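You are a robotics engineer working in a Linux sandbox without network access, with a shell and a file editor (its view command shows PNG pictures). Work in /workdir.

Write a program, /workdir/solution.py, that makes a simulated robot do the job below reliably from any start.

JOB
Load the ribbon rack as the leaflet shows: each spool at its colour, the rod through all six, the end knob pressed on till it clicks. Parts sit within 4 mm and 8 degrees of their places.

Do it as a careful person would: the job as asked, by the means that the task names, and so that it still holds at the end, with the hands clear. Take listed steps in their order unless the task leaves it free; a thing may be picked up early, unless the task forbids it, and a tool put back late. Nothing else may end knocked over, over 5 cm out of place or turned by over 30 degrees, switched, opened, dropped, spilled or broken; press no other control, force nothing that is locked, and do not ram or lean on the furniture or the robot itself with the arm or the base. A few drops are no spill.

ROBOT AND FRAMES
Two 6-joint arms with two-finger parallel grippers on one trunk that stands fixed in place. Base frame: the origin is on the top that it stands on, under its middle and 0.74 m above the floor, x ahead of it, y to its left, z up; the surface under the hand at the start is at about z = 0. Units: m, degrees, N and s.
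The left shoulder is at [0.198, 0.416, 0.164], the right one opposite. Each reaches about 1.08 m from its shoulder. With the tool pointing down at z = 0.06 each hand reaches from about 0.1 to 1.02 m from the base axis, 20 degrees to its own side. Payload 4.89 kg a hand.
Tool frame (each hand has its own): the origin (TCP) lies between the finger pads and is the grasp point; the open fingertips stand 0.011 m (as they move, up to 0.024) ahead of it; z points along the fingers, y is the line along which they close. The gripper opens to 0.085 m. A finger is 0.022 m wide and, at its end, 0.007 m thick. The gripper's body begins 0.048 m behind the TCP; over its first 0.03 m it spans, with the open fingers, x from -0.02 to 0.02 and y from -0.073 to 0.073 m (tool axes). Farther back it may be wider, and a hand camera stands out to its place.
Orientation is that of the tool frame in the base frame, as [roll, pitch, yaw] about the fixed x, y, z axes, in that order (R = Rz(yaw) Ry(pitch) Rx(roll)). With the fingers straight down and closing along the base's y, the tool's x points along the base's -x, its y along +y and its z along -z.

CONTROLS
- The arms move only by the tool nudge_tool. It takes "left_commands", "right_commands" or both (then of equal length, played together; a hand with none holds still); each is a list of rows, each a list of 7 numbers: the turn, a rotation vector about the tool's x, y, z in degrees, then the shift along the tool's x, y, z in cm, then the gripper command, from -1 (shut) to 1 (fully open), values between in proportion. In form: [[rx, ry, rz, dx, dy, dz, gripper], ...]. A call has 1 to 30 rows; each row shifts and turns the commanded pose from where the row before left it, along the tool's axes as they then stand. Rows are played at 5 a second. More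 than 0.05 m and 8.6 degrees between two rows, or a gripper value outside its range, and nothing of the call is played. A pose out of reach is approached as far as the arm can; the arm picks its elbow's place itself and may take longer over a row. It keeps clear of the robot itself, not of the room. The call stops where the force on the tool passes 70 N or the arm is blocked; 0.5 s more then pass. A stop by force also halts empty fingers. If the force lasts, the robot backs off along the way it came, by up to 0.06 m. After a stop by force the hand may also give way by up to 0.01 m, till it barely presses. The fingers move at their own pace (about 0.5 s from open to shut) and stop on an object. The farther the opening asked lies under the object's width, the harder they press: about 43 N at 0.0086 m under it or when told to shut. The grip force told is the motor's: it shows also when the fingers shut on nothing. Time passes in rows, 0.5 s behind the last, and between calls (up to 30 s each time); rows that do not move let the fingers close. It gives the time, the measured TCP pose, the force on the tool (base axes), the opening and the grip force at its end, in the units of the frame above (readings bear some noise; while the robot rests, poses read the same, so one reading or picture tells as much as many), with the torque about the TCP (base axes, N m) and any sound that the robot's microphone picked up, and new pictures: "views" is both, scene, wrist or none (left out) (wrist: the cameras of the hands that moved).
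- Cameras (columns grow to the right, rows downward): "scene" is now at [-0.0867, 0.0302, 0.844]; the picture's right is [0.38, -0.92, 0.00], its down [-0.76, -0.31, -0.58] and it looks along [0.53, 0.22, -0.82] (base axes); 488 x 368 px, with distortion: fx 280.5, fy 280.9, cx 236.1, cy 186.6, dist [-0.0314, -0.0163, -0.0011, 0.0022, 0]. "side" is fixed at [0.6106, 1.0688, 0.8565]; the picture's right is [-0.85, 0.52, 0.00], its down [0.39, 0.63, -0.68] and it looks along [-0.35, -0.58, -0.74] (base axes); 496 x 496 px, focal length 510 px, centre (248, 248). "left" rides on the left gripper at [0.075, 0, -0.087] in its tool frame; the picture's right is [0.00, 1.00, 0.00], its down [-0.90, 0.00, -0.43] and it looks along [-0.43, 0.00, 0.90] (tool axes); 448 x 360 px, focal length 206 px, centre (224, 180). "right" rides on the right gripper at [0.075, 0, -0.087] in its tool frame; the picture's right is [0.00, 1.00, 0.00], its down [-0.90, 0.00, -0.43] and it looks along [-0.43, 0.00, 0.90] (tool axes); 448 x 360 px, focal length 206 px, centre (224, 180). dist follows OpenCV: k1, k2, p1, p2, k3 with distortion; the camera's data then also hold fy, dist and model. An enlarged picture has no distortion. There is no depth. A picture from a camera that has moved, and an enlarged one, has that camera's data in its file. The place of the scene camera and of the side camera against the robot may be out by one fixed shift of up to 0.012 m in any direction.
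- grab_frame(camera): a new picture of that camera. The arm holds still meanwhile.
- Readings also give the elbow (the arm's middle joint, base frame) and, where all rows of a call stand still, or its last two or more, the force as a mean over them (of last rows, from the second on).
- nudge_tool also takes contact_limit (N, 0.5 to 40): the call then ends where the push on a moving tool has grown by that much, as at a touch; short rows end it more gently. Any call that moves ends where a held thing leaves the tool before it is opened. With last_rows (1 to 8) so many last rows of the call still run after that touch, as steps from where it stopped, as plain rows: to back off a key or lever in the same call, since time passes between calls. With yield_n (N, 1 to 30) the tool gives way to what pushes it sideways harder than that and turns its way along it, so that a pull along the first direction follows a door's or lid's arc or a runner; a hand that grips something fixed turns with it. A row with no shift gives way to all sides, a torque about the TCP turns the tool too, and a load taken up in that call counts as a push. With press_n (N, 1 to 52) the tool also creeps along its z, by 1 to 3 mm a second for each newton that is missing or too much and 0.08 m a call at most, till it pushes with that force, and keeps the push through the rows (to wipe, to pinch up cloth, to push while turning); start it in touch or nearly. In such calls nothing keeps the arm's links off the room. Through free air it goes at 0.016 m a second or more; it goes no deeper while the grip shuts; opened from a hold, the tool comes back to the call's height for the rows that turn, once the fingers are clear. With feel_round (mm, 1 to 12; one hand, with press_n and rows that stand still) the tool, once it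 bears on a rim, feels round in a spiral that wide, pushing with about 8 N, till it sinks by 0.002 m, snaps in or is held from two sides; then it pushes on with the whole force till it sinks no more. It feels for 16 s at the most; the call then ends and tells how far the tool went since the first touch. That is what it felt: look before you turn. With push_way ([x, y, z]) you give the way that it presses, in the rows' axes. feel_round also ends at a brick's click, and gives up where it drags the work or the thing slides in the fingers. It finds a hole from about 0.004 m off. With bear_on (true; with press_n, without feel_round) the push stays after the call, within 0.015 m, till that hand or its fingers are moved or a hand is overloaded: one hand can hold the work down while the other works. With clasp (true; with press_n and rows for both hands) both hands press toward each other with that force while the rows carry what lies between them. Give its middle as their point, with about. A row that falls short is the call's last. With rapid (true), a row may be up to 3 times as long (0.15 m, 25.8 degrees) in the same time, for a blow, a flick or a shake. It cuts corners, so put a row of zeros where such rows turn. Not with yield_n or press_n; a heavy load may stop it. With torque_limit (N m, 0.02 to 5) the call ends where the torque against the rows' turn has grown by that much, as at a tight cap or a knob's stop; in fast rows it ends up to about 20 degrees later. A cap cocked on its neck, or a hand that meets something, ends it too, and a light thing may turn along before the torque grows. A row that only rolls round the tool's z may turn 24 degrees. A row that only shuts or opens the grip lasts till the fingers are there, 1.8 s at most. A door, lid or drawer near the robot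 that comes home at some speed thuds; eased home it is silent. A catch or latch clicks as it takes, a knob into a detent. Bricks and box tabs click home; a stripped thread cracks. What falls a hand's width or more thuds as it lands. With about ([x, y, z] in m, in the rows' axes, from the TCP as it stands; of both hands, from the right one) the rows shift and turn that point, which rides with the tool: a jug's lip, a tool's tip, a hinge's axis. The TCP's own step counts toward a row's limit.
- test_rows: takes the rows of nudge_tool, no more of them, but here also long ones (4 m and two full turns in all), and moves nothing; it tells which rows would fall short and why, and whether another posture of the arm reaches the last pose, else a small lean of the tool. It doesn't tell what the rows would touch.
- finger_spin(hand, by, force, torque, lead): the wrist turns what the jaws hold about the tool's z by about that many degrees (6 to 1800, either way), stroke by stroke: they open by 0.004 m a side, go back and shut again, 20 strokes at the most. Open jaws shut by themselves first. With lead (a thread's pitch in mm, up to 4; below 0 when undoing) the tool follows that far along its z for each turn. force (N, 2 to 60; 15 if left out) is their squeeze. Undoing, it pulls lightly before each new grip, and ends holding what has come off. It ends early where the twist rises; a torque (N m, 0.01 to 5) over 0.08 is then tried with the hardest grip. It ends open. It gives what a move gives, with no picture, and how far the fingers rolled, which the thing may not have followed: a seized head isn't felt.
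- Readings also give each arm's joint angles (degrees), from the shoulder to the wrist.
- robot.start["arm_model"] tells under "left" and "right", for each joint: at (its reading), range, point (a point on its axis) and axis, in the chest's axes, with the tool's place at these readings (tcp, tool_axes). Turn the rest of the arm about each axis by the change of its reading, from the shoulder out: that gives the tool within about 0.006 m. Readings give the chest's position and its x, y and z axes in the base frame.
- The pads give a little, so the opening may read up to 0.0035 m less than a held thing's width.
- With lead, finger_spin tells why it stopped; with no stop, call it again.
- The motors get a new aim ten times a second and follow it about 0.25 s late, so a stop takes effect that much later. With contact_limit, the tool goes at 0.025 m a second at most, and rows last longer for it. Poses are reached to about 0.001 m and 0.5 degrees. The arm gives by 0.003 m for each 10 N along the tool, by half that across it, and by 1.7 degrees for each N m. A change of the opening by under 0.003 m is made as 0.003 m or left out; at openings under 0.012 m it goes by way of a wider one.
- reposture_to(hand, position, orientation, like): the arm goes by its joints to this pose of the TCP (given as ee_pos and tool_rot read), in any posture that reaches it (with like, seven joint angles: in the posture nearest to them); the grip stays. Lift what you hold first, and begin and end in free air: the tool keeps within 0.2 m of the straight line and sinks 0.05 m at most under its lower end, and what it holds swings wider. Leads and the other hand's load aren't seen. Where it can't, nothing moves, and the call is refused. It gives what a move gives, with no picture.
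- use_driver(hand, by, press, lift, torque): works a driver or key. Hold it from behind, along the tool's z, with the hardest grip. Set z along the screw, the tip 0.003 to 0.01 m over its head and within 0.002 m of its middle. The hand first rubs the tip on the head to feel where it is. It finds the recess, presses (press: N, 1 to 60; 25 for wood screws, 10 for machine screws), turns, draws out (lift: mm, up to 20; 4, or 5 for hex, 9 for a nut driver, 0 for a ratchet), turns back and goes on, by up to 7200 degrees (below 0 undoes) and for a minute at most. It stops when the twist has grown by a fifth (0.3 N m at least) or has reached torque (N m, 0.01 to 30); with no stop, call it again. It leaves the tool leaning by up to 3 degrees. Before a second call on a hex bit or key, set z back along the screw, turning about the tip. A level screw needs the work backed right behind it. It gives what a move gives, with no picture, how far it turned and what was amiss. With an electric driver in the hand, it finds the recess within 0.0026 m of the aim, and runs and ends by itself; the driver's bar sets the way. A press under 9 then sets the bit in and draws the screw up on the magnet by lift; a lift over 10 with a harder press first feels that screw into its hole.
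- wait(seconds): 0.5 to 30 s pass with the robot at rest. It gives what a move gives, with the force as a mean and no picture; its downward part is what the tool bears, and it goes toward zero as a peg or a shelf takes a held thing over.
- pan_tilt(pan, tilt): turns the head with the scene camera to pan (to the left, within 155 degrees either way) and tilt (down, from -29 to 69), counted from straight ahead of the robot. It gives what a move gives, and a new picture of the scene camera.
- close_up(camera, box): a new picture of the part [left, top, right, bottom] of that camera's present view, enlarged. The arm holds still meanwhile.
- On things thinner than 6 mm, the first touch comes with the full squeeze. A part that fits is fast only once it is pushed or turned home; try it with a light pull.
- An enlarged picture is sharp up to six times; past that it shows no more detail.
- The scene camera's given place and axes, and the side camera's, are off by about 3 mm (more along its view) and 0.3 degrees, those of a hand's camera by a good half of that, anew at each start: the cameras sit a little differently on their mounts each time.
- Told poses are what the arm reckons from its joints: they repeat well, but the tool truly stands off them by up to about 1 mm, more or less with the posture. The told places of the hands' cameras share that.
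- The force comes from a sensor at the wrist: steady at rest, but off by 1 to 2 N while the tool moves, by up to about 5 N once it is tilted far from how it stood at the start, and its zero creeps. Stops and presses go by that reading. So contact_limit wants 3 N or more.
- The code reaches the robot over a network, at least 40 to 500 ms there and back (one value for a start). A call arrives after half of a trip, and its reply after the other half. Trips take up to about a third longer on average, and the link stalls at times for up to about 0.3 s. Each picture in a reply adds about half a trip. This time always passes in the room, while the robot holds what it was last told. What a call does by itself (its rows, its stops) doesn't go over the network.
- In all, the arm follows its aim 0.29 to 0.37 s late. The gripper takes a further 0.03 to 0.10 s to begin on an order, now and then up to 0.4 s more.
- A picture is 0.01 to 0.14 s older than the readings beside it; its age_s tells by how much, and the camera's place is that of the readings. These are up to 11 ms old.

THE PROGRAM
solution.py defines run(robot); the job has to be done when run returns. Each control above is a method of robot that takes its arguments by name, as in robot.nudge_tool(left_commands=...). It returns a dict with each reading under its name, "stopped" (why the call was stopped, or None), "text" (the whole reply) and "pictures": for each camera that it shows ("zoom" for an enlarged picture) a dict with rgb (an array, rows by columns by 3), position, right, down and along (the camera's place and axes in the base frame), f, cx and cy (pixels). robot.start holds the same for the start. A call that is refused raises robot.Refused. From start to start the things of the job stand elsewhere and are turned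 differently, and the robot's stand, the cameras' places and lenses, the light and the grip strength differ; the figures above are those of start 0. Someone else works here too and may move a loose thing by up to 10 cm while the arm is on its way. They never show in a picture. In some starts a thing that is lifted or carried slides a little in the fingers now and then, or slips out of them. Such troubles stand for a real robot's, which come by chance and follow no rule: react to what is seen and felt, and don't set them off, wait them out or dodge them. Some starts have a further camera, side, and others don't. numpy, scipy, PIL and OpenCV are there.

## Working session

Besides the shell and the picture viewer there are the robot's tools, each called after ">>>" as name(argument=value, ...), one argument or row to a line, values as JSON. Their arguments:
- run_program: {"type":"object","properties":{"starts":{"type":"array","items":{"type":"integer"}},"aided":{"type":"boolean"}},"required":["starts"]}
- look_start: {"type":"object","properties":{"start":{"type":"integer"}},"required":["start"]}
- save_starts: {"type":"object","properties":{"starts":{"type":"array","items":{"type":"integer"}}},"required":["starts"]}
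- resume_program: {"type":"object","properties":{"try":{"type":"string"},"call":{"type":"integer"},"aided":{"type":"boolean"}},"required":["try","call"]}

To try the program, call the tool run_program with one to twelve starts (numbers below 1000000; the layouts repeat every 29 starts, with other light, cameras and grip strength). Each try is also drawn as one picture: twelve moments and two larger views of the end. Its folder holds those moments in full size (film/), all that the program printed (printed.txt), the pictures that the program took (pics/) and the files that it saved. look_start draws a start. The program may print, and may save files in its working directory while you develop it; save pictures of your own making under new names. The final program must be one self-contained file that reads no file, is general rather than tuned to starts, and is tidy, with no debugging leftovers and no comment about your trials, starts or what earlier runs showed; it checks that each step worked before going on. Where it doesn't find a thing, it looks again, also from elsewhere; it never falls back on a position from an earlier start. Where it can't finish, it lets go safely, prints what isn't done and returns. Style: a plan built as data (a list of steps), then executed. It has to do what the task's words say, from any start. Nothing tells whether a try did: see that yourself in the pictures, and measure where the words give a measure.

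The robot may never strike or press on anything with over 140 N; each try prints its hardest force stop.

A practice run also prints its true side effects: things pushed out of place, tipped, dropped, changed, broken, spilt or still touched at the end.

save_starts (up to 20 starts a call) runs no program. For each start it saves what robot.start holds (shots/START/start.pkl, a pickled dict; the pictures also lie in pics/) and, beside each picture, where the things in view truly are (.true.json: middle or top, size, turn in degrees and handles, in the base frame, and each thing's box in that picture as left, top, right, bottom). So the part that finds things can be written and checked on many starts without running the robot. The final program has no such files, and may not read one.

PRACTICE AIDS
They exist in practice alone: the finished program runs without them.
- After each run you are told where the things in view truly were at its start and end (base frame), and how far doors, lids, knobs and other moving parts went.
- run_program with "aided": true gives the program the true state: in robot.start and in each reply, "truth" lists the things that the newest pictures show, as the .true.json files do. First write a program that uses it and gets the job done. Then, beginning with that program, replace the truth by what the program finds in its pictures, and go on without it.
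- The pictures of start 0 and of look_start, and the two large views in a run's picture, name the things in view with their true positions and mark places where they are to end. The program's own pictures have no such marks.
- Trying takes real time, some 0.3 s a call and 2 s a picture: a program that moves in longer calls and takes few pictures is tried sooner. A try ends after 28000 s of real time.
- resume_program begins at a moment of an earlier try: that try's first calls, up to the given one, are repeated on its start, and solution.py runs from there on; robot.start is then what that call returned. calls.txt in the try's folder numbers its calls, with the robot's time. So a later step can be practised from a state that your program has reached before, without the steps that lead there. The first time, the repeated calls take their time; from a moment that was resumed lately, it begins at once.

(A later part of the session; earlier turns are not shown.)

>>> run_program(
  starts=[7,7529,5333,27,25,9],
)

```text
start 7: the program ran to its end; ended at 1417 s after 659 calls; force stops 0; side effects: none; picture: runs/047_start7/film.png
truly, at the start (base frame, m): ribbon rack middle [0.322, -0.177, 0.04], turned -178.0 degrees; red ribbon spool middle [0.282, -0.535, 0.022], turned 109.0 degrees; orange ribbon spool middle [0.338, -0.026, 0.022], turned 25.0 degrees; yellow ribbon spool middle [0.162, -0.489, 0.022], turned -156.0 degrees; green ribbon spool middle [0.146, 0.059, 0.019], turned 138.0 degrees; blue ribbon spool middle [0.329, 0.115, 0.022], turned 22.0 degrees; purple ribbon spool middle [0.195, -0.04, 0.022], turned -122.0 degrees; spool rod middle [0.406, -0.428, 0.03], turned -180.0 degrees; rod end knob middle [0.411, 0.028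, 0.02], turned 14.0 degrees; ribbon rack leaflet middle [0.578, -0.225, 0.142], turned -90.0 degrees; grey work board middle [0.42, -0.226, 0.005], turned -90.0 degrees; rod rest middle [0.406, -0.426, 0.02], turned -90.0 degrees
truly, at the end (base frame, m): ribbon rack middle [0.325, -0.206, 0.04], turned -90.0 degrees; red ribbon spool middle [0.332, -0.125, 0.051], turned 180.0 degrees; orange ribbon spool middle [0.331, -0.158, 0.051], turned 0.0 degrees; yellow ribbon spool middle [0.331, -0.189, 0.051], turned 0.0 degrees; green ribbon spool middle [0.331, -0.221, 0.051], turned 0.0 degrees; blue ribbon spool middle [0.331, -0.254, 0.051], turned 0.0 degrees; purple ribbon spool middle [0.331, -0.285, 0.051], turned 180.0 degrees; spool rod middle [0.331, -0.21, 0.053], turned 180.0 degrees; rod end knob middle [0.331, -0.088, 0.053], turned 0.0 degrees; ribbon rack leaflet middle [0.578, -0.225, 0.142], turned -90.0 degrees; grey work board middle [0.42, -0.226, 0.005], turned -90.0 degrees; storage label middle [0.217, 0.275, 0.075], turned -90.0 degrees; label feeder middle [0.243, 0.275, 0.038], turned -90.0 degrees; rod rest middle [0.406, -0.426, 0.02], turned -90.0 degrees
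Could not press the knob on at the red end: test drop.
Could not press the knob on at the red end: the knob has slipped out of the fingers.
Could not press the knob on at the red end: test drop.
Could not press the knob on at the red end: test drop.
Could not press the knob on at the red end: test drop.
Could not press the knob on at the red end: test drop.
Could not press the knob on at the red end: test drop.
The rack is loaded and the knob has clicked.

start 7529: the program ran to its end; ended at 1429 s after 776 calls; force stops 0; side effects: rib knob on the floor; picture: runs/047_start7529/film.png
truly, at the start (base frame, m): ribbon rack middle [0.276, 0.374, 0.04], turned 2.0 degrees; red ribbon spool middle [0.208, 0.017, 0.022], turned -111.0 degrees; orange ribbon spool middle [0.372, 0.472, 0.022], turned 85.0 degrees; yellow ribbon spool middle [0.21, 0.222, 0.022], turned -48.0 degrees; green ribbon spool middle [0.217, 0.653, 0.022], turned -87.0 degrees; blue ribbon spool middle [0.33, 0.68, 0.022], turned -51.0 degrees; purple ribbon spool middle [0.226, 0.471, 0.022], turned 104.0 degrees; spool rod middle [0.407, 0.139, 0.03], turned -177.0 degrees; rod end knob middle [0.383, 0.598, 0.02], turned 12.0 degrees; storage label middle [0.267, 0.825, 0.075], turned -90.0 degrees; label feeder middle [0.293, 0.825, 0.038], turned -90.0 degrees; washing soda box middle [0.317, 0.965, 0.018], turned 3.0 degrees; rod rest middle [0.406, 0.141, 0.02], turned -87.0 degrees; liner box middle [0.317, 1.05, 0.02], turned -2.0 degrees; polishing cloth middle [0.285, -0.185, 0.019], its own corners [[0.326, -0.287, 0.002], [0.292, -0.167, 0.001], [0.291, -0.086, 0.001], [0.172, -0.256, 0.001]], 35% lying open; ribbon rack leaflet middle [0.57, 0.349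, 0.142], turned -87.0 degrees
truly, at the end (base frame, m): ribbon rack middle [0.334, 0.315, 0.04], turned -99.0 degrees; red ribbon spool middle [0.353, 0.395, 0.051], turned 171.0 degrees; orange ribbon spool middle [0.348, 0.363, 0.051], turned 171.0 degrees; yellow ribbon spool middle [0.343, 0.33, 0.051], turned 171.0 degrees; green ribbon spool middle [0.338, 0.3, 0.051], turned 171.0 degrees; blue ribbon spool middle [0.333, 0.268, 0.051], turned 171.0 degrees; purple ribbon spool middle [0.328, 0.234, 0.051], turned -9.0 degrees; spool rod middle [0.34, 0.311, 0.053], turned 171.0 degrees; rod end knob middle [-0.713, -0.33, -0.729], turned -160.0 degrees; rod rest middle [0.407, 0.141, 0.02], turned -87.0 degrees; ribbon rack leaflet middle [0.57, 0.349, 0.142], turned -87.0 degrees; grey work board middle [0.412, 0.342, 0.005], turned -87.0 degrees; polishing cloth middle [0.285, -0.185, 0.019], its own corners [[0.326, -0.287, 0.002], [0.292, -0.167, 0.001], [0.291, -0.086, 0.001], [0.172, -0.256, 0.001]], 35% lying open
Could not put the red spool at its dot: the rack is not where it was.
Could not press the knob on at the red end: test drop.
Could not press the knob on at the red end: test drop.
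Could not press the knob on at the red end: the left hand was stopped on its way: out of reach.
Could not press the knob on at the red end: the left hand was stopped on its way: out of reach.
Could not press the knob on at the red end: the knob has slipped out of the fingers.
Could not press the knob on at the red end: the knob is not where it was.
Could not press the knob on at the red end: the knob is not where it was.
Could not press the knob on at the red end: the knob is not where it was.
Could not press the knob on at the red end: the knob is not where it was.
Could not press the knob on at the red end: the knob is not where it was.
Could not press the knob on at the red end: the knob is not where it was.
Could not press the knob on at the red end: the knob is not where it was.
Could not press the knob on at the red end: the knob is not where it was.
Could not press the knob on at the red end: the knob is not where it was.
Not done: the knob has not clicked onto the rod.

start 5333: the program ran to its end; ended at 1352 s after 607 calls; force stops 0; side effects: none; picture: runs/047_start5333/film.png
truly, at the start (base frame, m): ribbon rack middle [0.335, 0.359, 0.04], turned -91.0 degrees; red ribbon spool middle [0.289, 0.076, 0.022], turned -140.0 degrees; orange ribbon spool middle [0.364, 0.529, 0.022], turned -69.0 degrees; yellow ribbon spool middle [0.293, 0.183, 0.022], turned 163.0 degrees; green ribbon spool middle [0.216, 0.664, 0.022], turned -121.0 degrees; blue ribbon spool middle [0.379, 0.658, 0.022], turned -91.0 degrees; purple ribbon spool middle [0.253, 0.577, 0.022], turned 166.0 degrees; spool rod middle [0.441, 0.134, 0.03], turned 179.0 degrees; rod end knob middle [0.435, 0.586, 0.02], turned 112.0 degrees; rod rest middle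 [0.44, 0.136, 0.02], turned -91.0 degrees; storage label middle [0.267, 0.825, 0.075], turned -90.0 degrees; ribbon rack leaflet middle [0.619, 0.332, 0.142], turned -91.0 degrees; label feeder middle [0.293, 0.825, 0.038], turned -90.0 degrees; washing soda box middle [0.317, 0.965, 0.018], turned 3.0 degrees; grey work board middle [0.46, 0.336, 0.005], turned -91.0 degrees; liner box middle [0.317, 1.05, 0.02], turned -2.0 degrees
truly, at the end (base frame, m): ribbon rack middle [0.337, 0.357, 0.04], turned -93.0 degrees; red ribbon spool middle [0.346, 0.438, 0.051], turned -3.0 degrees; orange ribbon spool middle [0.345, 0.406, 0.051], turned -3.0 degrees; yellow ribbon spool middle [0.343, 0.374, 0.051], turned -3.0 degrees; green ribbon spool middle [0.342, 0.342, 0.051], turned 177.0 degrees; blue ribbon spool middle [0.34, 0.31, 0.051], turned 177.0 degrees; purple ribbon spool middle [0.339, 0.278, 0.051], turned -3.0 degrees; spool rod middle [0.342, 0.353, 0.053], turned 177.0 degrees; rod end knob middle [0.348, 0.475, 0.053], turned -3.0 degrees; ribbon rack leaflet middle [0.619, 0.332, 0.142], turned -91.0 degrees; grey work board middle [0.46, 0.336, 0.005], turned -91.0 degrees; polishing cloth middle [0.285, -0.185, 0.019], its own corners [[0.326, -0.287, 0.002], [0.292, -0.167, 0.001], [0.291, -0.086, 0.001], [0.172, -0.256, 0.001]], 35% lying open; rod rest middle [0.44, 0.136, 0.02], turned -91.0 degrees
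Could not press the knob on at the red end: the knob has slipped out of the fingers.
Could not press the knob on at the red end: test drop.
Could not press the knob on at the red end: test drop.
Could not press the knob on at the red end: test drop.
Could not press the knob on at the red end: test drop.
Could not press the knob on at the red end: test drop.
The rack is loaded and the knob has clicked.

start 27: the program ran to its end; ended at 1094 s after 577 calls; force stops 0; side effects: none; picture: runs/047_start27/film.png
truly, at the start (base frame, m): ribbon rack middle [0.379, -0.237, 0.04], turned -169.0 degrees; red ribbon spool middle [0.331, -0.603, 0.022], turned -128.0 degrees; orange ribbon spool middle [0.379, -0.024, 0.022], turned -90.0 degrees; yellow ribbon spool middle [0.202, -0.502, 0.02], turned 159.0 degrees; green ribbon spool middle [0.209, 0.082, 0.022], turned 169.0 degrees; blue ribbon spool middle [0.398, 0.093, 0.022], turned 18.0 degrees; purple ribbon spool middle [0.295, -0.058, 0.022], turned 72.0 degrees; spool rod middle [0.457, -0.446, 0.03], turned -180.0 degrees; rod end knob middle [0.422, -0.087, 0.02], turned 35.0 degrees; ribbon rack leaflet middle [0.629, -0.242, 0.142], turned -90.0 degrees; storage label middle [0.267, 0.225, 0.075], turned -90.0 degrees; label feeder middle [0.293, 0.225, 0.038], turned -90.0 degrees; grey work board middle [0.47, -0.243, 0.005], turned -90.0 degrees; rod rest middle [0.456, -0.443, 0.02], turned -90.0 degrees
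truly, at the end (base frame, m): ribbon rack middle [0.364, -0.248, 0.04], turned -90.0 degrees; red ribbon spool middle [0.369, -0.167, 0.051], turned -179.0 degrees; orange ribbon spool middle [0.37, -0.199, 0.051], turned 1.0 degrees; yellow ribbon spool middle [0.37, -0.231, 0.051], turned -179.0 degrees; green ribbon spool middle [0.37, -0.263, 0.051], turned -179.0 degrees; blue ribbon spool middle [0.371, -0.296, 0.051], turned 1.0 degrees; purple ribbon spool middle [0.371, -0.328, 0.051], turned 1.0 degrees; spool rod middle [0.37, -0.253, 0.053], turned -179.0 degrees; rod end knob middle [0.369, -0.13, 0.053], turned -179.0 degrees; storage label middle [0.267, 0.225, 0.075], turned -90.0 degrees; label feeder middle [0.293, 0.225, 0.038], turned -90.0 degrees; grey work board middle [0.47, -0.243, 0.005], turned -90.0 degrees; ribbon rack leaflet middle [0.629, -0.242, 0.142], turned -90.0 degrees; washing soda box middle [0.317, 0.365, 0.018], turned 3.0 degrees; rod rest middle [0.457, -0.443, 0.02], turned -90.0 degrees
Could not press the knob on at the red end: test drop.
Could not press the knob on at the red end: test drop.
Could not press the knob on at the red end: test drop.
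Could not press the knob on at the red end: test drop.
Could not press the knob on at the red end: test drop.
Could not press the knob on at the red end: test drop.
The rack is loaded and the knob has clicked.

start 25: the program ran to its end; ended at 1171 s after 706 calls; force stops 0; side effects: none; picture: runs/047_start25/film.png
truly, at the start (base frame, m): ribbon rack middle [0.362, -0.173, 0.04], turned -170.0 degrees; red ribbon spool middle [0.221, -0.577, 0.022], turned -118.0 degrees; orange ribbon spool middle [0.349, -0.051, 0.022], turned 16.0 degrees; yellow ribbon spool middle [0.202, -0.482, 0.022], turned -44.0 degrees; green ribbon spool middle [0.311, 0.073, 0.022], turned 119.0 degrees; blue ribbon spool middle [0.419, 0.137, 0.02], turned -47.0 degrees; purple ribbon spool middle [0.196, 0.035, 0.019], turned 163.0 degrees; spool rod middle [0.447, -0.467, 0.03], turned 179.0 degrees; rod end knob middle [0.445, 0.016, 0.02], turned -110.0 degrees; polishing cloth middle [0.285, -0.785, 0.019], its own corners [[0.326, -0.887, 0.002], [0.292, -0.767, 0.001], [0.291, -0.686, 0.001], [0.172, -0.856, 0.001]], 35% lying open; storage label middle [0.267, 0.225, 0.075], turned -90.0 degrees; label feeder middle [0.293, 0.225, 0.038], turned -90.0 degrees; washing soda box middle [0.317, 0.365, 0.018], turned 3.0 degrees; polishing kit leaflet middle [0.496, -1.12, 0.133], turned -90.0 degrees; carton leaflet middle [0.516, 0.54, 0.133], turned -90.0 degrees; detailing brush middle [0.334, -1.105, 0.009], turned 175.0 degrees
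truly, at the end (base frame, m): ribbon rack middle [0.332, -0.268, 0.04], turned -81.0 degrees; red ribbon spool middle [0.324, -0.187, 0.051], turned 9.0 degrees; orange ribbon spool middle [0.33, -0.219, 0.051], turned 9.0 degrees; yellow ribbon spool middle [0.335, -0.25, 0.051], turned 9.0 degrees; green ribbon spool middle [0.34, -0.282, 0.051], turned 9.0 degrees; blue ribbon spool middle [0.346, -0.315, 0.051], turned 10.0 degrees; purple ribbon spool middle [0.351, -0.345, 0.051], turned 9.0 degrees; spool rod middle [0.338, -0.271, 0.053], turned -171.0 degrees; rod end knob middle [0.256, -0.189, 0.02], turned -82.0 degrees; ribbon rack leaflet middle [0.623, -0.267, 0.142], turned -91.0 degrees; rod rest middle [0.447, -0.465, 0.02], turned -91.0 degrees; storage label middle [0.267, 0.225, 0.075], turned -90.0 degrees; label feeder middle [0.293, 0.225, 0.038], turned -90.0 degrees; grey work board middle [0.464, -0.265, 0.005], turned -91.0 degrees; washing soda box middle [0.317, 0.365, 0.018], turned 3.0 degrees
Could not put the red spool at its dot: the right hand was stopped on its way: stopped in row 30 (right hand): the held thing left the tool; the commanded pose is now the measured one.
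Could not stand the rack where both ends can be reached: the rack has slipped out of the fingers.
Could not press the knob on at the red end: test drop.
Could not press the knob on at the red end: the knob has slipped out of the fingers.
Could not press the knob on at the red end: the right hand was stopped on its way: out of reach.
Could not press the knob on at the red end: the right hand was stopped on its way: out of reach.
Could not press the knob on at the red end: the right hand was stopped on its way: out of reach.
Could not press the knob on at the red end: the right hand was stopped on its way: out of reach.
Could not press the knob on at the red end: the right hand was stopped on its way: out of reach.
Could not press the knob on at the red end: the right hand was stopped on its way: out of reach.
Could not press the knob on at the red end: the right hand was stopped on its way: out of reach.
Could not press the knob on at the red end: the right hand was stopped on its way: out of reach.
Could not press the knob on at the red end: the right hand was stopped on its way: out of reach.
Could not press the knob on at the red end: the right hand was stopped on its way: out of reach.
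Could not press the knob on at the red end: the right hand was stopped on its way: out of reach.
Could not press the knob on at the red end: the right hand was stopped on its way: out of reach.
Not done: the knob has not clicked onto the rod.

start 9: the program ran to its end; ended at 1039 s after 576 calls; force stops 0; side effects: none; picture: runs/047_start9/film.png
truly, at the start (base frame, m): ribbon rack middle [0.317, 0.326, 0.04], turned -81.0 degrees; red ribbon spool middle [0.202, 0.049, 0.022], turned -116.0 degrees; orange ribbon spool middle [0.367, 0.534, 0.022], turned -89.0 degrees; yellow ribbon spool middle [0.281, 0.103, 0.022], turned -89.0 degrees; green ribbon spool middle [0.199, 0.632, 0.022], turned 116.0 degrees; blue ribbon spool middle [0.38, 0.607, 0.022], turned -95.0 degrees; purple ribbon spool middle [0.211, 0.438, 0.022], turned -2.0 degrees; spool rod middle [0.447, 0.112, 0.03], turned -179.0 degrees; rod end knob middle [0.453, 0.577, 0.02], turned 95.0 degrees; storage label middle [0.267, 0.825, 0.075], turned -90.0 degrees; rod rest middle [0.446, 0.115, 0.02], turned -89.0 degrees; label feeder middle [0.293, 0.825, 0.038], turned -90.0 degrees; washing soda box middle [0.317, 0.965, 0.018], turned 3.0 degrees; liner box middle [0.317, 1.05, 0.02], turned -2.0 degrees; ribbon rack leaflet middle [0.617, 0.316, 0.142], turned -89.0 degrees; grey work board middle [0.459, 0.315, 0.005], turned -89.0 degrees
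truly, at the end (base frame, m): ribbon rack middle [0.351, 0.332, 0.04], turned -89.0 degrees; red ribbon spool middle [0.356, 0.414, 0.051], turned 1.0 degrees; orange ribbon spool middle [0.356, 0.382, 0.051], turned -179.0 degrees; yellow ribbon spool middle [0.357, 0.349, 0.051], turned 1.0 degrees; green ribbon spool middle [0.357, 0.318, 0.051], turned 1.0 degrees; blue ribbon spool middle [0.358, 0.286, 0.051], turned -179.0 degrees; purple ribbon spool middle [0.358, 0.253, 0.051], turned -179.0 degrees; spool rod middle [0.357, 0.329, 0.053], turned -179.0 degrees; rod end knob middle [0.355, 0.451, 0.053], turned -179.0 degrees; ribbon rack leaflet middle [0.617, 0.316, 0.142], turned -89.0 degrees; grey work board middle [0.459, 0.315, 0.005], turned -89.0 degrees; rod rest middle [0.446, 0.115, 0.02], turned -89.0 degrees; polishing cloth middle [0.285, -0.185, 0.019], its own corners [[0.326, -0.287, 0.002], [0.292, -0.167, 0.001], [0.291, -0.086, 0.001], [0.172, -0.256, 0.001]], 35% lying open
Could not press the knob on at the red end: test drop.
Could not press the knob on at the red end: test drop.
Could not press the knob on at the red end: test drop.
Could not press the knob on at the red end: test drop.
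Could not press the knob on at the red end: test drop.
Could not press the knob on at the red end: test drop.
The rack is loaded and the knob has clicked.
```

```bash
cd /workdir && grep -h HIDDEN runs/047*/log.txt | sort | uniq -c; grep -n -m2 -B9 "TROUBLE the right hand was stopped on its way: out" runs/047_start25/log.txt | cut -c1-420; echo; grep -n -m2 -B7 "TROUBLE the left hand was stopped on its way: out" runs/047_start7529/log.txt | cut -c1-420; echo;  grep -n -B14 "TROUBLE the knob has slipped" runs/047_start7529/log.txt | cut -c1-220
```

```text
      1 HIDDEN knob
630-    fit [338.1, -267.9, 9.0] z[0.0, 0.0, 1.0] yaw -80.4 moved [0.5, -1.1, 0.0] found [1.0, 1.0, 1.0, 1.0]
631-  #409 t=759.3   left x2 at [288.9, -188.6, 150.3] miss [0.5, 0.4, 0.0] 0.20deg F [-1.0, -0.3, 0.3] w 85.2  
632-  #410 t=None close_up {'camera': 'left', 'box': [179, 90, 269, 162]}   
633-    locate knob: [256.4, -189.2, 20.0] z[-0.989, -0.149, 0.0] yaw -171.4 
634-  #411 t=760.6   left x1 at [287.5, -189.4, 149.3] miss [0.1, -0.2, 0.7] 0.20deg F [-0.9, -0.4, 0.1] w 85.2  
635-  #412 t=None close_up {'camera': 'left', 'box': [179, 91, 268, 163]}   
636-    locate knob: [256.5, -189.5, 20.0] z[-0.989, -0.149, 0.0] yaw -171.5 
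637-  #413 t=762.5   left x1 at [287.1, -190.0, 149.3] miss [-0.4, -0.6, 0.0] 0.12deg F [-0.3, -0.2, 0.8] w 46.3  
638-  #414 t=764.4   right x16 at [247.7, -604.2, 355.6] miss [185.3, 325.7, -5.1] 46.39deg F [-0.4, 0.1, 0.5] w 85.2  ['right hand out of reach, approached as far as the arm can: row 5 (row 5: the arm would meet the other arm; short by 0.01 m and 1.0 degrees)']
639:!! TROUBLE the right hand was stopped on its way: out of reach
--
694-  #435 t=795.0   left x2 at [288.8, -188.4, 150.2] miss [0.4, -0.2, -0.1] 0.41deg F [-0.9, -0.5, 0.2] w 85.2  
695-  #436 t=None close_up {'camera': 'left', 'box': [180, 89, 270, 161]}   
696-    locate knob: [256.2, -189.1, 20.0] z[-0.989, -0.149, 0.0] yaw -171.4 
697-    locate knob: [256.4, -189.3, 20.0] z[-0.989, -0.148, 0.0] yaw -171.5 
698-  #437 t=796.4   left x1 at [287.4, -189.2, 148.2] miss [0.0, 0.1, -0.4] 0.44deg F [-1.2, 0.4, 0.8] w 85.2  
699-  #438 t=None close_up {'camera': 'left', 'box': [178, 91, 268, 163]}   
700-    locate knob: [256.2, -189.3, 20.0] z[-0.989, -0.147, 0.0] yaw -171.5 
701-  #439 t=798.3   left x1 at [287.5, -189.2, 148.2] miss [0.1, 0.0, 0.0] 0.34deg F [-1.3, 0.2, 0.9] w 46.3  
702-  #440 t=800.0   right x16 at [245.8, -608.8, 355.7] miss [183.4, 321.1, -5.0] 45.90deg F [-0.5, -0.3, 0.7] w 85.2  ['right hand out of reach, approached as far as the arm can: row 5 (row 5: the arm would meet the other arm; short by 0.006 m and 1.0 degrees)']
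703:!! TROUBLE the right hand was stopped on its way: out of reach

606-    fit [340.8, 313.8, 9.0] z[0.0, 0.0, 1.0] yaw -98.6 moved [0.5, -1.4, 0.0] found [1.0, 1.0, 1.0, 1.0]
607-  #407 t=737.8   left x7 at [217.9, 550.1, 129.4] miss [-0.2, -0.4, -0.8] 0.26deg F [-1.2, 1.4, 1.2] w 85.1  
608-  #408 t=None close_up {'camera': 'left', 'box': [180, 91, 269, 163]}   
609-    locate knob: [149.1, 526.2, 20.0] z[-0.461, -0.887, 0.0] yaw -117.5 
610-  #409 t=739.1   left x1 at [218.0, 550.1, 129.2] miss [0.1, 0.0, -0.2] 0.38deg F [-0.9, 1.6, 1.4] w 46.2  
611-  #410 t=745.9   left x30 at [163.5, 538.7, 159.5] miss [0.0, 0.6, 0.1] 0.32deg F [-1.0, 1.6, 1.4] w 46.2  
612-  #411 t=748.0   left x7 at [154.2, 536.3, 143.0] miss [-0.1, 0.2, 19.0] 0.16deg F [-1.6, 2.1, 1.5] w 46.2  ["left hand out of reach, approached as far as the arm can: row 7 (row 7: the arm would meet the robot's body; short by 0.019 m and 0.0 degrees)"]
613:!! TROUBLE the left hand was stopped on its way: out of reach
--
668-    fit [341.0, 314.1, 9.0] z[0.0, 0.0, 1.0] yaw -98.6 moved [0.8, -1.4, 0.0] found [1.0, 1.0, 1.0, 1.0]
669-  #434 t=791.5   left x7 at [217.9, 550.0, 130.5] miss [-0.1, -0.9, 0.3] 0.30deg F [-1.2, 1.0, 1.2] w 85.1  
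670-  #435 t=None close_up {'camera': 'left', 'box': [180, 91, 270, 163]}   
671-    locate knob: [149.1, 526.1, 20.0] z[-0.462, -0.887, 0.0] yaw -117.5 
672-  #436 t=792.8   left x1 at [217.6, 550.9, 130.5] miss [-0.3, 0.9, 0.0] 0.10deg F [-1.1, 0.8, 1.3] w 46.2  
673-  #437 t=799.6   left x30 at [163.3, 538.7, 160.4] miss [-0.2, 0.7, -0.1] 0.38deg F [-1.0, 1.5, 1.3] w 46.2  
674-  #438 t=801.7   left x7 at [153.9, 536.9, 145.5] miss [-0.4, 0.9, 21.5] 0.15deg F [-1.2, 2.1, 1.5] w 46.2  ["left hand out of reach, approached as far as the arm can: row 7 (row 7: the arm would meet the robot's body; short by 0.021 m and 0.0 degrees)"]
675:!! TROUBLE the left hand was stopped on its way: out of reach

734-    locate knob: [149.2, 526.1, 20.0] z[-0.462, -0.887, 0.0] yaw -117.5 
735-  #463 t=847.1   left x1 at [218.3, 551.5, 130.3] miss [0.4, 0.4, 0.1] 0.14deg F [-1.0, 1.3, 0.8] w 85.1  
736-  #464 t=None close_up {'camera': 'left', 'box': [179, 91, 268, 163]}   
737-    locate knob: [149.3, 525.9, 20.0] z[-0.461, -0.887, 0.0] yaw -117.4 
738-  #465 t=848.8   left x1 at [218.3, 551.4, 130.3] miss [0.0, -0.1, 0.0] 0.08deg F [-1.1, 1.2, 0.7] w 46.2  
739-  #466 t=855.6   left x30 at [164.0, 540.0, 160.4] miss [-0.9, -0.3, 0.1] 0.16deg F [-1.1, 2.1, 1.2] w 46.2  
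740-  #467 t=857.7   left x7 at [155.6, 538.4, 124.1] miss [-0.2, -0.0, 0.1] 0.31deg F [-1.3, 1.8, 1.3] w 46.2  
741-  #468 t=None close_up {'camera': 'left', 'box': [178, 104, 268, 176]}   
742-    locate knob: [149.4, 526.2, 20.0] z[-0.458, -0.889, 0.0] yaw -117.2 
743-  #469 t=859.7  {'cl': 5.0} left x6 at [155.4, 538.6, 99.2] miss [-0.5, -0.2, 0.2] 0.14deg F [-1.3, 1.6, 1.4] w 46.2  
744-  #470 t=862.8  {'cl': 5.0} left x12 at [155.5, 538.7, 38.7] miss [-0.4, -0.1, -0.3] 0.14deg F [-1.8, 2.2, 1.9] w 46.2  
745-  #471 t=863.9   left x1 at [155.5, 538.6, 38.7] miss [-0.4, -0.2, -0.3] 0.28deg F [-1.3, 1.7, 1.6] w 21.8  
746-  #472 t=865.0   left x2 at [155.5, 538.4, 73.9] miss [-0.4, -0.4, -0.1] 0.22deg F [-1.0, 1.7, 1.1] w 21.8  
747-  #473 t=869.4   left x30 at [206.1, 526.7, 155.4] miss [-37.8, 16.5, 0.3] 73.69deg F [-1.7, 1.1, 1.5] w 0.0 STOP stopped in row 19 (left hand): the held thing left the tool; the commanded pose is now the measured on
748:!! TROUBLE the knob has slipped out of the fingers
```

```bash
cd /workdir && wc -l src/*.py && cat src/c_body.py
```

```text
   269 src/a_base.py
   106 src/b_arm.py
   240 src/c_body.py
   178 src/d_vision.py
   160 src/e_finders.py
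   136 src/f_table.py
   285 src/g_planner.py
   270 src/h_hands.py
   413 src/i_job.py
    41 src/j_plan.py
  2098 total


class Body:
    """Both arms as the robot reports them: what they have room for, and their moves."""

    ROW_STEP, ROW_SWING, ROW_JOINT = 0.04, 8.0, 10.0
    TRAVEL_ROOM, NEAR_END, LINK_MARGIN, HOUSING_MARGIN, UNREACHED = 0.012, 0.12, 8 * MM, 0.03, -1.0

    def __init__(self, robot):
        self.robot = robot
        self.reading = robot.start
        self.arms = {hand: Arm(hand, robot.start) for hand in HANDS}
        self.aim = {hand: self.pose(hand) for hand in HANDS}
        self.asked = {hand: FULL_OPENING for hand in HANDS}
        self.held = {hand: None for hand in HANDS}
        self.load = {hand: None for hand in HANDS}
        self.clicked = False

    # What the robot tells.

    def pose(self, hand):
        pose = shift(*self.reading[hand + "_ee_pos"])
        pose[:3, :3] = Rotation.from_euler("xyz", self.reading[hand + "_tool_rot"], degrees=True).as_matrix()
        return pose

    def opening(self, hand):
        return self.reading[hand + "_grip_width"]

    def force(self, hand):
        return np.array(self.reading[hand + "_ft_force"])

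    def call(self, control, **arguments):
        try:
            reply = getattr(self.robot, control)(**arguments)
        except self.robot.Refused as refusal:
            raise Trouble(f"{control} was refused: {refusal}") from None
        if "left_ee_pos" in reply:
            self.reading = reply
        self.clicked |= bool(re.search(r"heard:.*(snap|click)", reply["text"]))
        return reply

    def hold(self, hand, name, pose):
        """Note that the hand holds a part at this pose in its tool frame."""
        self.held[hand], self.load[hand] = (name, pose), balls_of(name, pose)

    def forget(self, hand):
        self.held[hand] = self.load[hand] = None

    def has_slid(self, hand):
        """Whether the fingers have come to hold their part by its very edge."""
        return bool(self.held[hand]) and self.opening(hand) < WIDTH[self.held[hand][0]] - 4 * MM

    def check_grips(self):
        for hand in HANDS:
            name, _ = self.held[hand] or (None, None)
            if name and self.opening(hand) < 4 * MM:
                self.forget(hand)
                raise Trouble(f"the {title(name)} has slipped out of the fingers")

    # Room.

    def outline(self, hand, poses, opening=FULL_OPENING):
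        """The balls of the whole arm and hand at each pose."""
        links = self.arms[hand].balls(self.arms[hand].joints(poses))
        return np.concatenate([*links, carried(poses, np.vstack([PALM_BALLS, finger_balls(opening)]))], 1)

    def standing(self, hand):
        """The balls of the arm and its load as they stand now."""
        poses = self.aim[hand][None]
        parts = [self.outline(hand, poses, self.opening(hand))[0], self.arms[hand].column]
        if self.load[hand] is not None:
            parts.append(carried(poses, self.load[hand])[0])
        return np.vstack(parts)

    def room(self, hand, poses, solids, opening=FULL_OPENING, load=None, others=None, least_slack=0.0):
        """The least clearance of arm, hand and load at each pose; negative where it cannot be taken.

        `others` are the balls of the other arm; left out, only its fixed column counts.
        Forearm and wrist feel no touch, so they keep a margin from the solids. The housings of the
        shoulder and the upper arm stand out of their balls, so room close to them counts for little.
        """
        arm, poses = self.arms[hand], np.reshape(poses, (-1, 4, 4))
        joints = arm.joints(poses)
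        reached = np.flatnonzero(arm.slack(joints) > least_slack)
        room = np.full(len(poses), self.UNREACHED)
        others = self.arms[OTHER[hand]].column if others is None else others
        tool = np.vstack([PALM_BALLS, finger_balls(opening)] + ([] if load is None else [load]))
        for chunk in np.array_split(reached, math.ceil(len(reached) / 150)) if len(reached) else ():
            upper, fore, wrist = arm.balls(joints[chunk])
            held = carried(poses[chunk], tool)
            end = np.concatenate([wrist, held], 1)
            moving = np.concatenate([upper, fore, end], 1)
            padded = np.concatenate([fore, wrist], 1) + [0, 0, 0, self.LINK_MARGIN]
            housings = np.minimum(room_between(end, arm.column), room_between(end, upper))
            room[chunk] = np.min([room_around(np.concatenate([upper, padded, held], 1), solids),
                                  room_between(moving, others), room_between(held, fore),
                                  np.maximum(housings - self.HOUSING_MARGIN, housings / 4)], 0)
        return room

    def strain(self, hand, poses):
        """A cost that grows as the arm nears a joint's end or has to reach far."""
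        arm = self.arms[hand]
        joints = arm.joints(poses)
        cost = np.exp(-arm.slack(joints) / 8) + np.exp((40 - joints[..., 2]) / 25) * 0.5
        return np.nan_to_num(cost, nan=9.0)

    # Routes through free air.

    def route(self, hand, goal, solids, others=None):
        """Legs of closely spaced poses that lead to the goal with room to spare, or None.

        Where an end has less room, so may the route: near its ends if that will do, otherwise all along.
        """
        arm, start = self.arms[hand], self.aim[hand]
        least_slack = np.clip(arm.slack(arm.joints(start)) - 1, -20, 0)

        def room(poses):
            return self.room(hand, poses, solids, self.opening(hand), self.load[hand], others, least_slack)

        def swing(a, b):
            first, last = arm.joints(a), arm.joints(b)
            count = math.ceil(np.nan_to_num(np.abs(last - first).max()) / 1.5) + 2
            return arm.poses(np.linspace(first, last, count)[1:])

        def glide(a, b):
            poses = swing(a, b)
            poses[:, :3, 3] = np.linspace(place(a), place(b), len(poses) + 1)[1:]
            return poses

        def at_height(pose, z):
            return raised(pose, z - pose[2, 3])

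        def ways():
            yield from ([way(start, goal)] for way in (glide, swing))
            tops = max(start[2, 3], goal[2, 3]) + np.array([0, 0.03, 0.07, 0.15, 0.3])
            for top, way in itertools.product(tops, (glide, swing)):
                a, b = at_height(start, top), at_height(goal, top)
                yield [straight(start, a), way(a, b), straight(b, goal)]
            random = np.random.default_rng(0)
            for spread in np.linspace(8, 45, 150):
                a, b = (raised(pose, random.uniform(0, 0.15)) for pose in (start, goal))
                via = arm.poses((arm.joints(a) + arm.joints(b)) / 2 + random.normal(0, spread, 6))
                if np.isfinite(via).all() and room(via)[0] > self.TRAVEL_ROOM:
                    yield [straight(start, a), swing(a, via), swing(via, b), straight(b, goal)]

        here, there = room([start, goal])
        if there <= 0 or here == self.UNREACHED:
            return None
        least, tight = min(self.TRAVEL_ROOM, here, there) - MM, None
        for legs in ways():
            poses = np.concatenate([start[None], *legs])
            smooth = np.abs(np.diff(arm.joints(poses), axis=0)).max() < self.ROW_JOINT
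            if smooth and room(poses[::4]).min() > least:
                clear = room(poses)
                from_ends = np.linalg.norm(place(poses)[:, None] - [place(start), place(goal)], axis=2).min(1)
                if (clear > np.where(from_ends < self.NEAR_END, least, self.TRAVEL_ROOM - MM)).all():
                    return legs
                tight = tight or (legs if clear.min() > least else None)
        return tight

    def follow(self, hand, legs):
        """Play a route, with a short rest at each corner. Rows add up, so the aim is then set by the reading."""
        arm, waypoints = self.arms[hand], []
        start = last = self.aim[hand]
        for leg in legs:
            if len(leg) == 1 and distance(last, leg[0]) < 0.1 * MM and np.allclose(last, leg[0], atol=1e-3):
                continue
            for pose, following in zip(leg, leg[1:]):
                if (distance(last, following) > self.ROW_STEP
                        or np.linalg.norm(rotation_between(last, following)) > self.ROW_SWING
                        or np.abs(arm.joints(following) - arm.joints(last)).max() > self.ROW_JOINT):
                    waypoints.append(pose)
                    last = pose
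            last = leg[-1]
            waypoints += [last, last]
        if waypoints:
            self.expect_free(hand, self.play({hand: waypoints[:-1]}), 5 * MM + 0.015 * distance(start, last))
            pose = self.pose(hand)
            self.aim[hand] = pose @ turn(*rotation_between(pose, last) * 0.6)

    # Moves.

    def play(self, waypoints, **options):
        """Send each hand through its waypoints, one a row. Returns why the robot stopped, or None."""
        count = max(len(poses) for poses in waypoints.values())
        for first in range(0, count, 30):
            rows = {}
            for hand, poses in waypoints.items():
                rows[hand + "_commands"] = [self._row(hand, poses[min(i, len(poses) - 1)])
                                            for i in range(first, min(count, first + 30))]
            try:
                reply = self.call("nudge_tool", **rows, **options)
            except Trouble:
                self.aim.update({hand: self.pose(hand) for hand in waypoints})
                raise
            hindered = re.search(r"out of reach|leant on something", reply["text"])
            stopped = reply["stopped"] or (hindered and hindered.group())
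            if stopped:
                self.aim.update({hand: self.pose(hand) for hand in waypoints})
            self.check_grips()
            if stopped:
                return stopped
        return None

    def _row(self, hand, pose):
        last, self.aim[hand] = self.aim[hand], pose
        step = last[:3, :3].T @ (place(pose) - place(last))
        grip = 2 * self.asked[hand] / FULL_OPENING - 1
        return [float(v) for v in (*rotation_between(last, pose), *step * 100, grip)]

    def expect_free(self, hand, stopped, slack=5 * MM):
        """Raise unless the hand has come to its aim unhindered."""
        if stopped:
            raise Trouble(f"the {hand} hand was stopped on its way: {stopped}")
        pose = self.pose(hand)
        if distance(pose, self.aim[hand]) > slack or np.linalg.norm(rotation_between(pose, self.aim[hand])) > 2.5:
            self.aim[hand] = pose
            raise Trouble(f"the {hand} hand fell short of its aim")

    def slide(self, hand, goal, step=0.025):
        """A straight move through free air."""
        self.expect_free(hand, self.play({hand: straight(self.aim[hand], goal, step, self.ROW_SWING)}))

    def feel(self, hand, goal, limit, step=5 * MM):
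        """A slow straight move that ends at a touch, with the aim left on its line. Returns whether it touched."""
        start = self.aim[hand]
        stopped = self.play({hand: straight(start, goal, step)}, contact_limit=limit)
        if stopped and "force" not in stopped:
            raise Trouble(f"the {hand} hand was stopped on its way: {stopped}")
        if stopped and "line" in stopped:
            path = straight(start, goal, 0.1 * MM)
            self.aim[hand] = path[np.argmin(np.linalg.norm(place(path) - place(self.pose(hand)), axis=1))]
        return bool(stopped)

    def set_opening(self, hand, opening):
        """Open or shut the fingers and return the opening that they reach."""
        if opening != self.asked[hand]:
            self.asked[hand] = opening
            self.play({hand: [self.aim[hand]]})
        return self.opening(hand)
```

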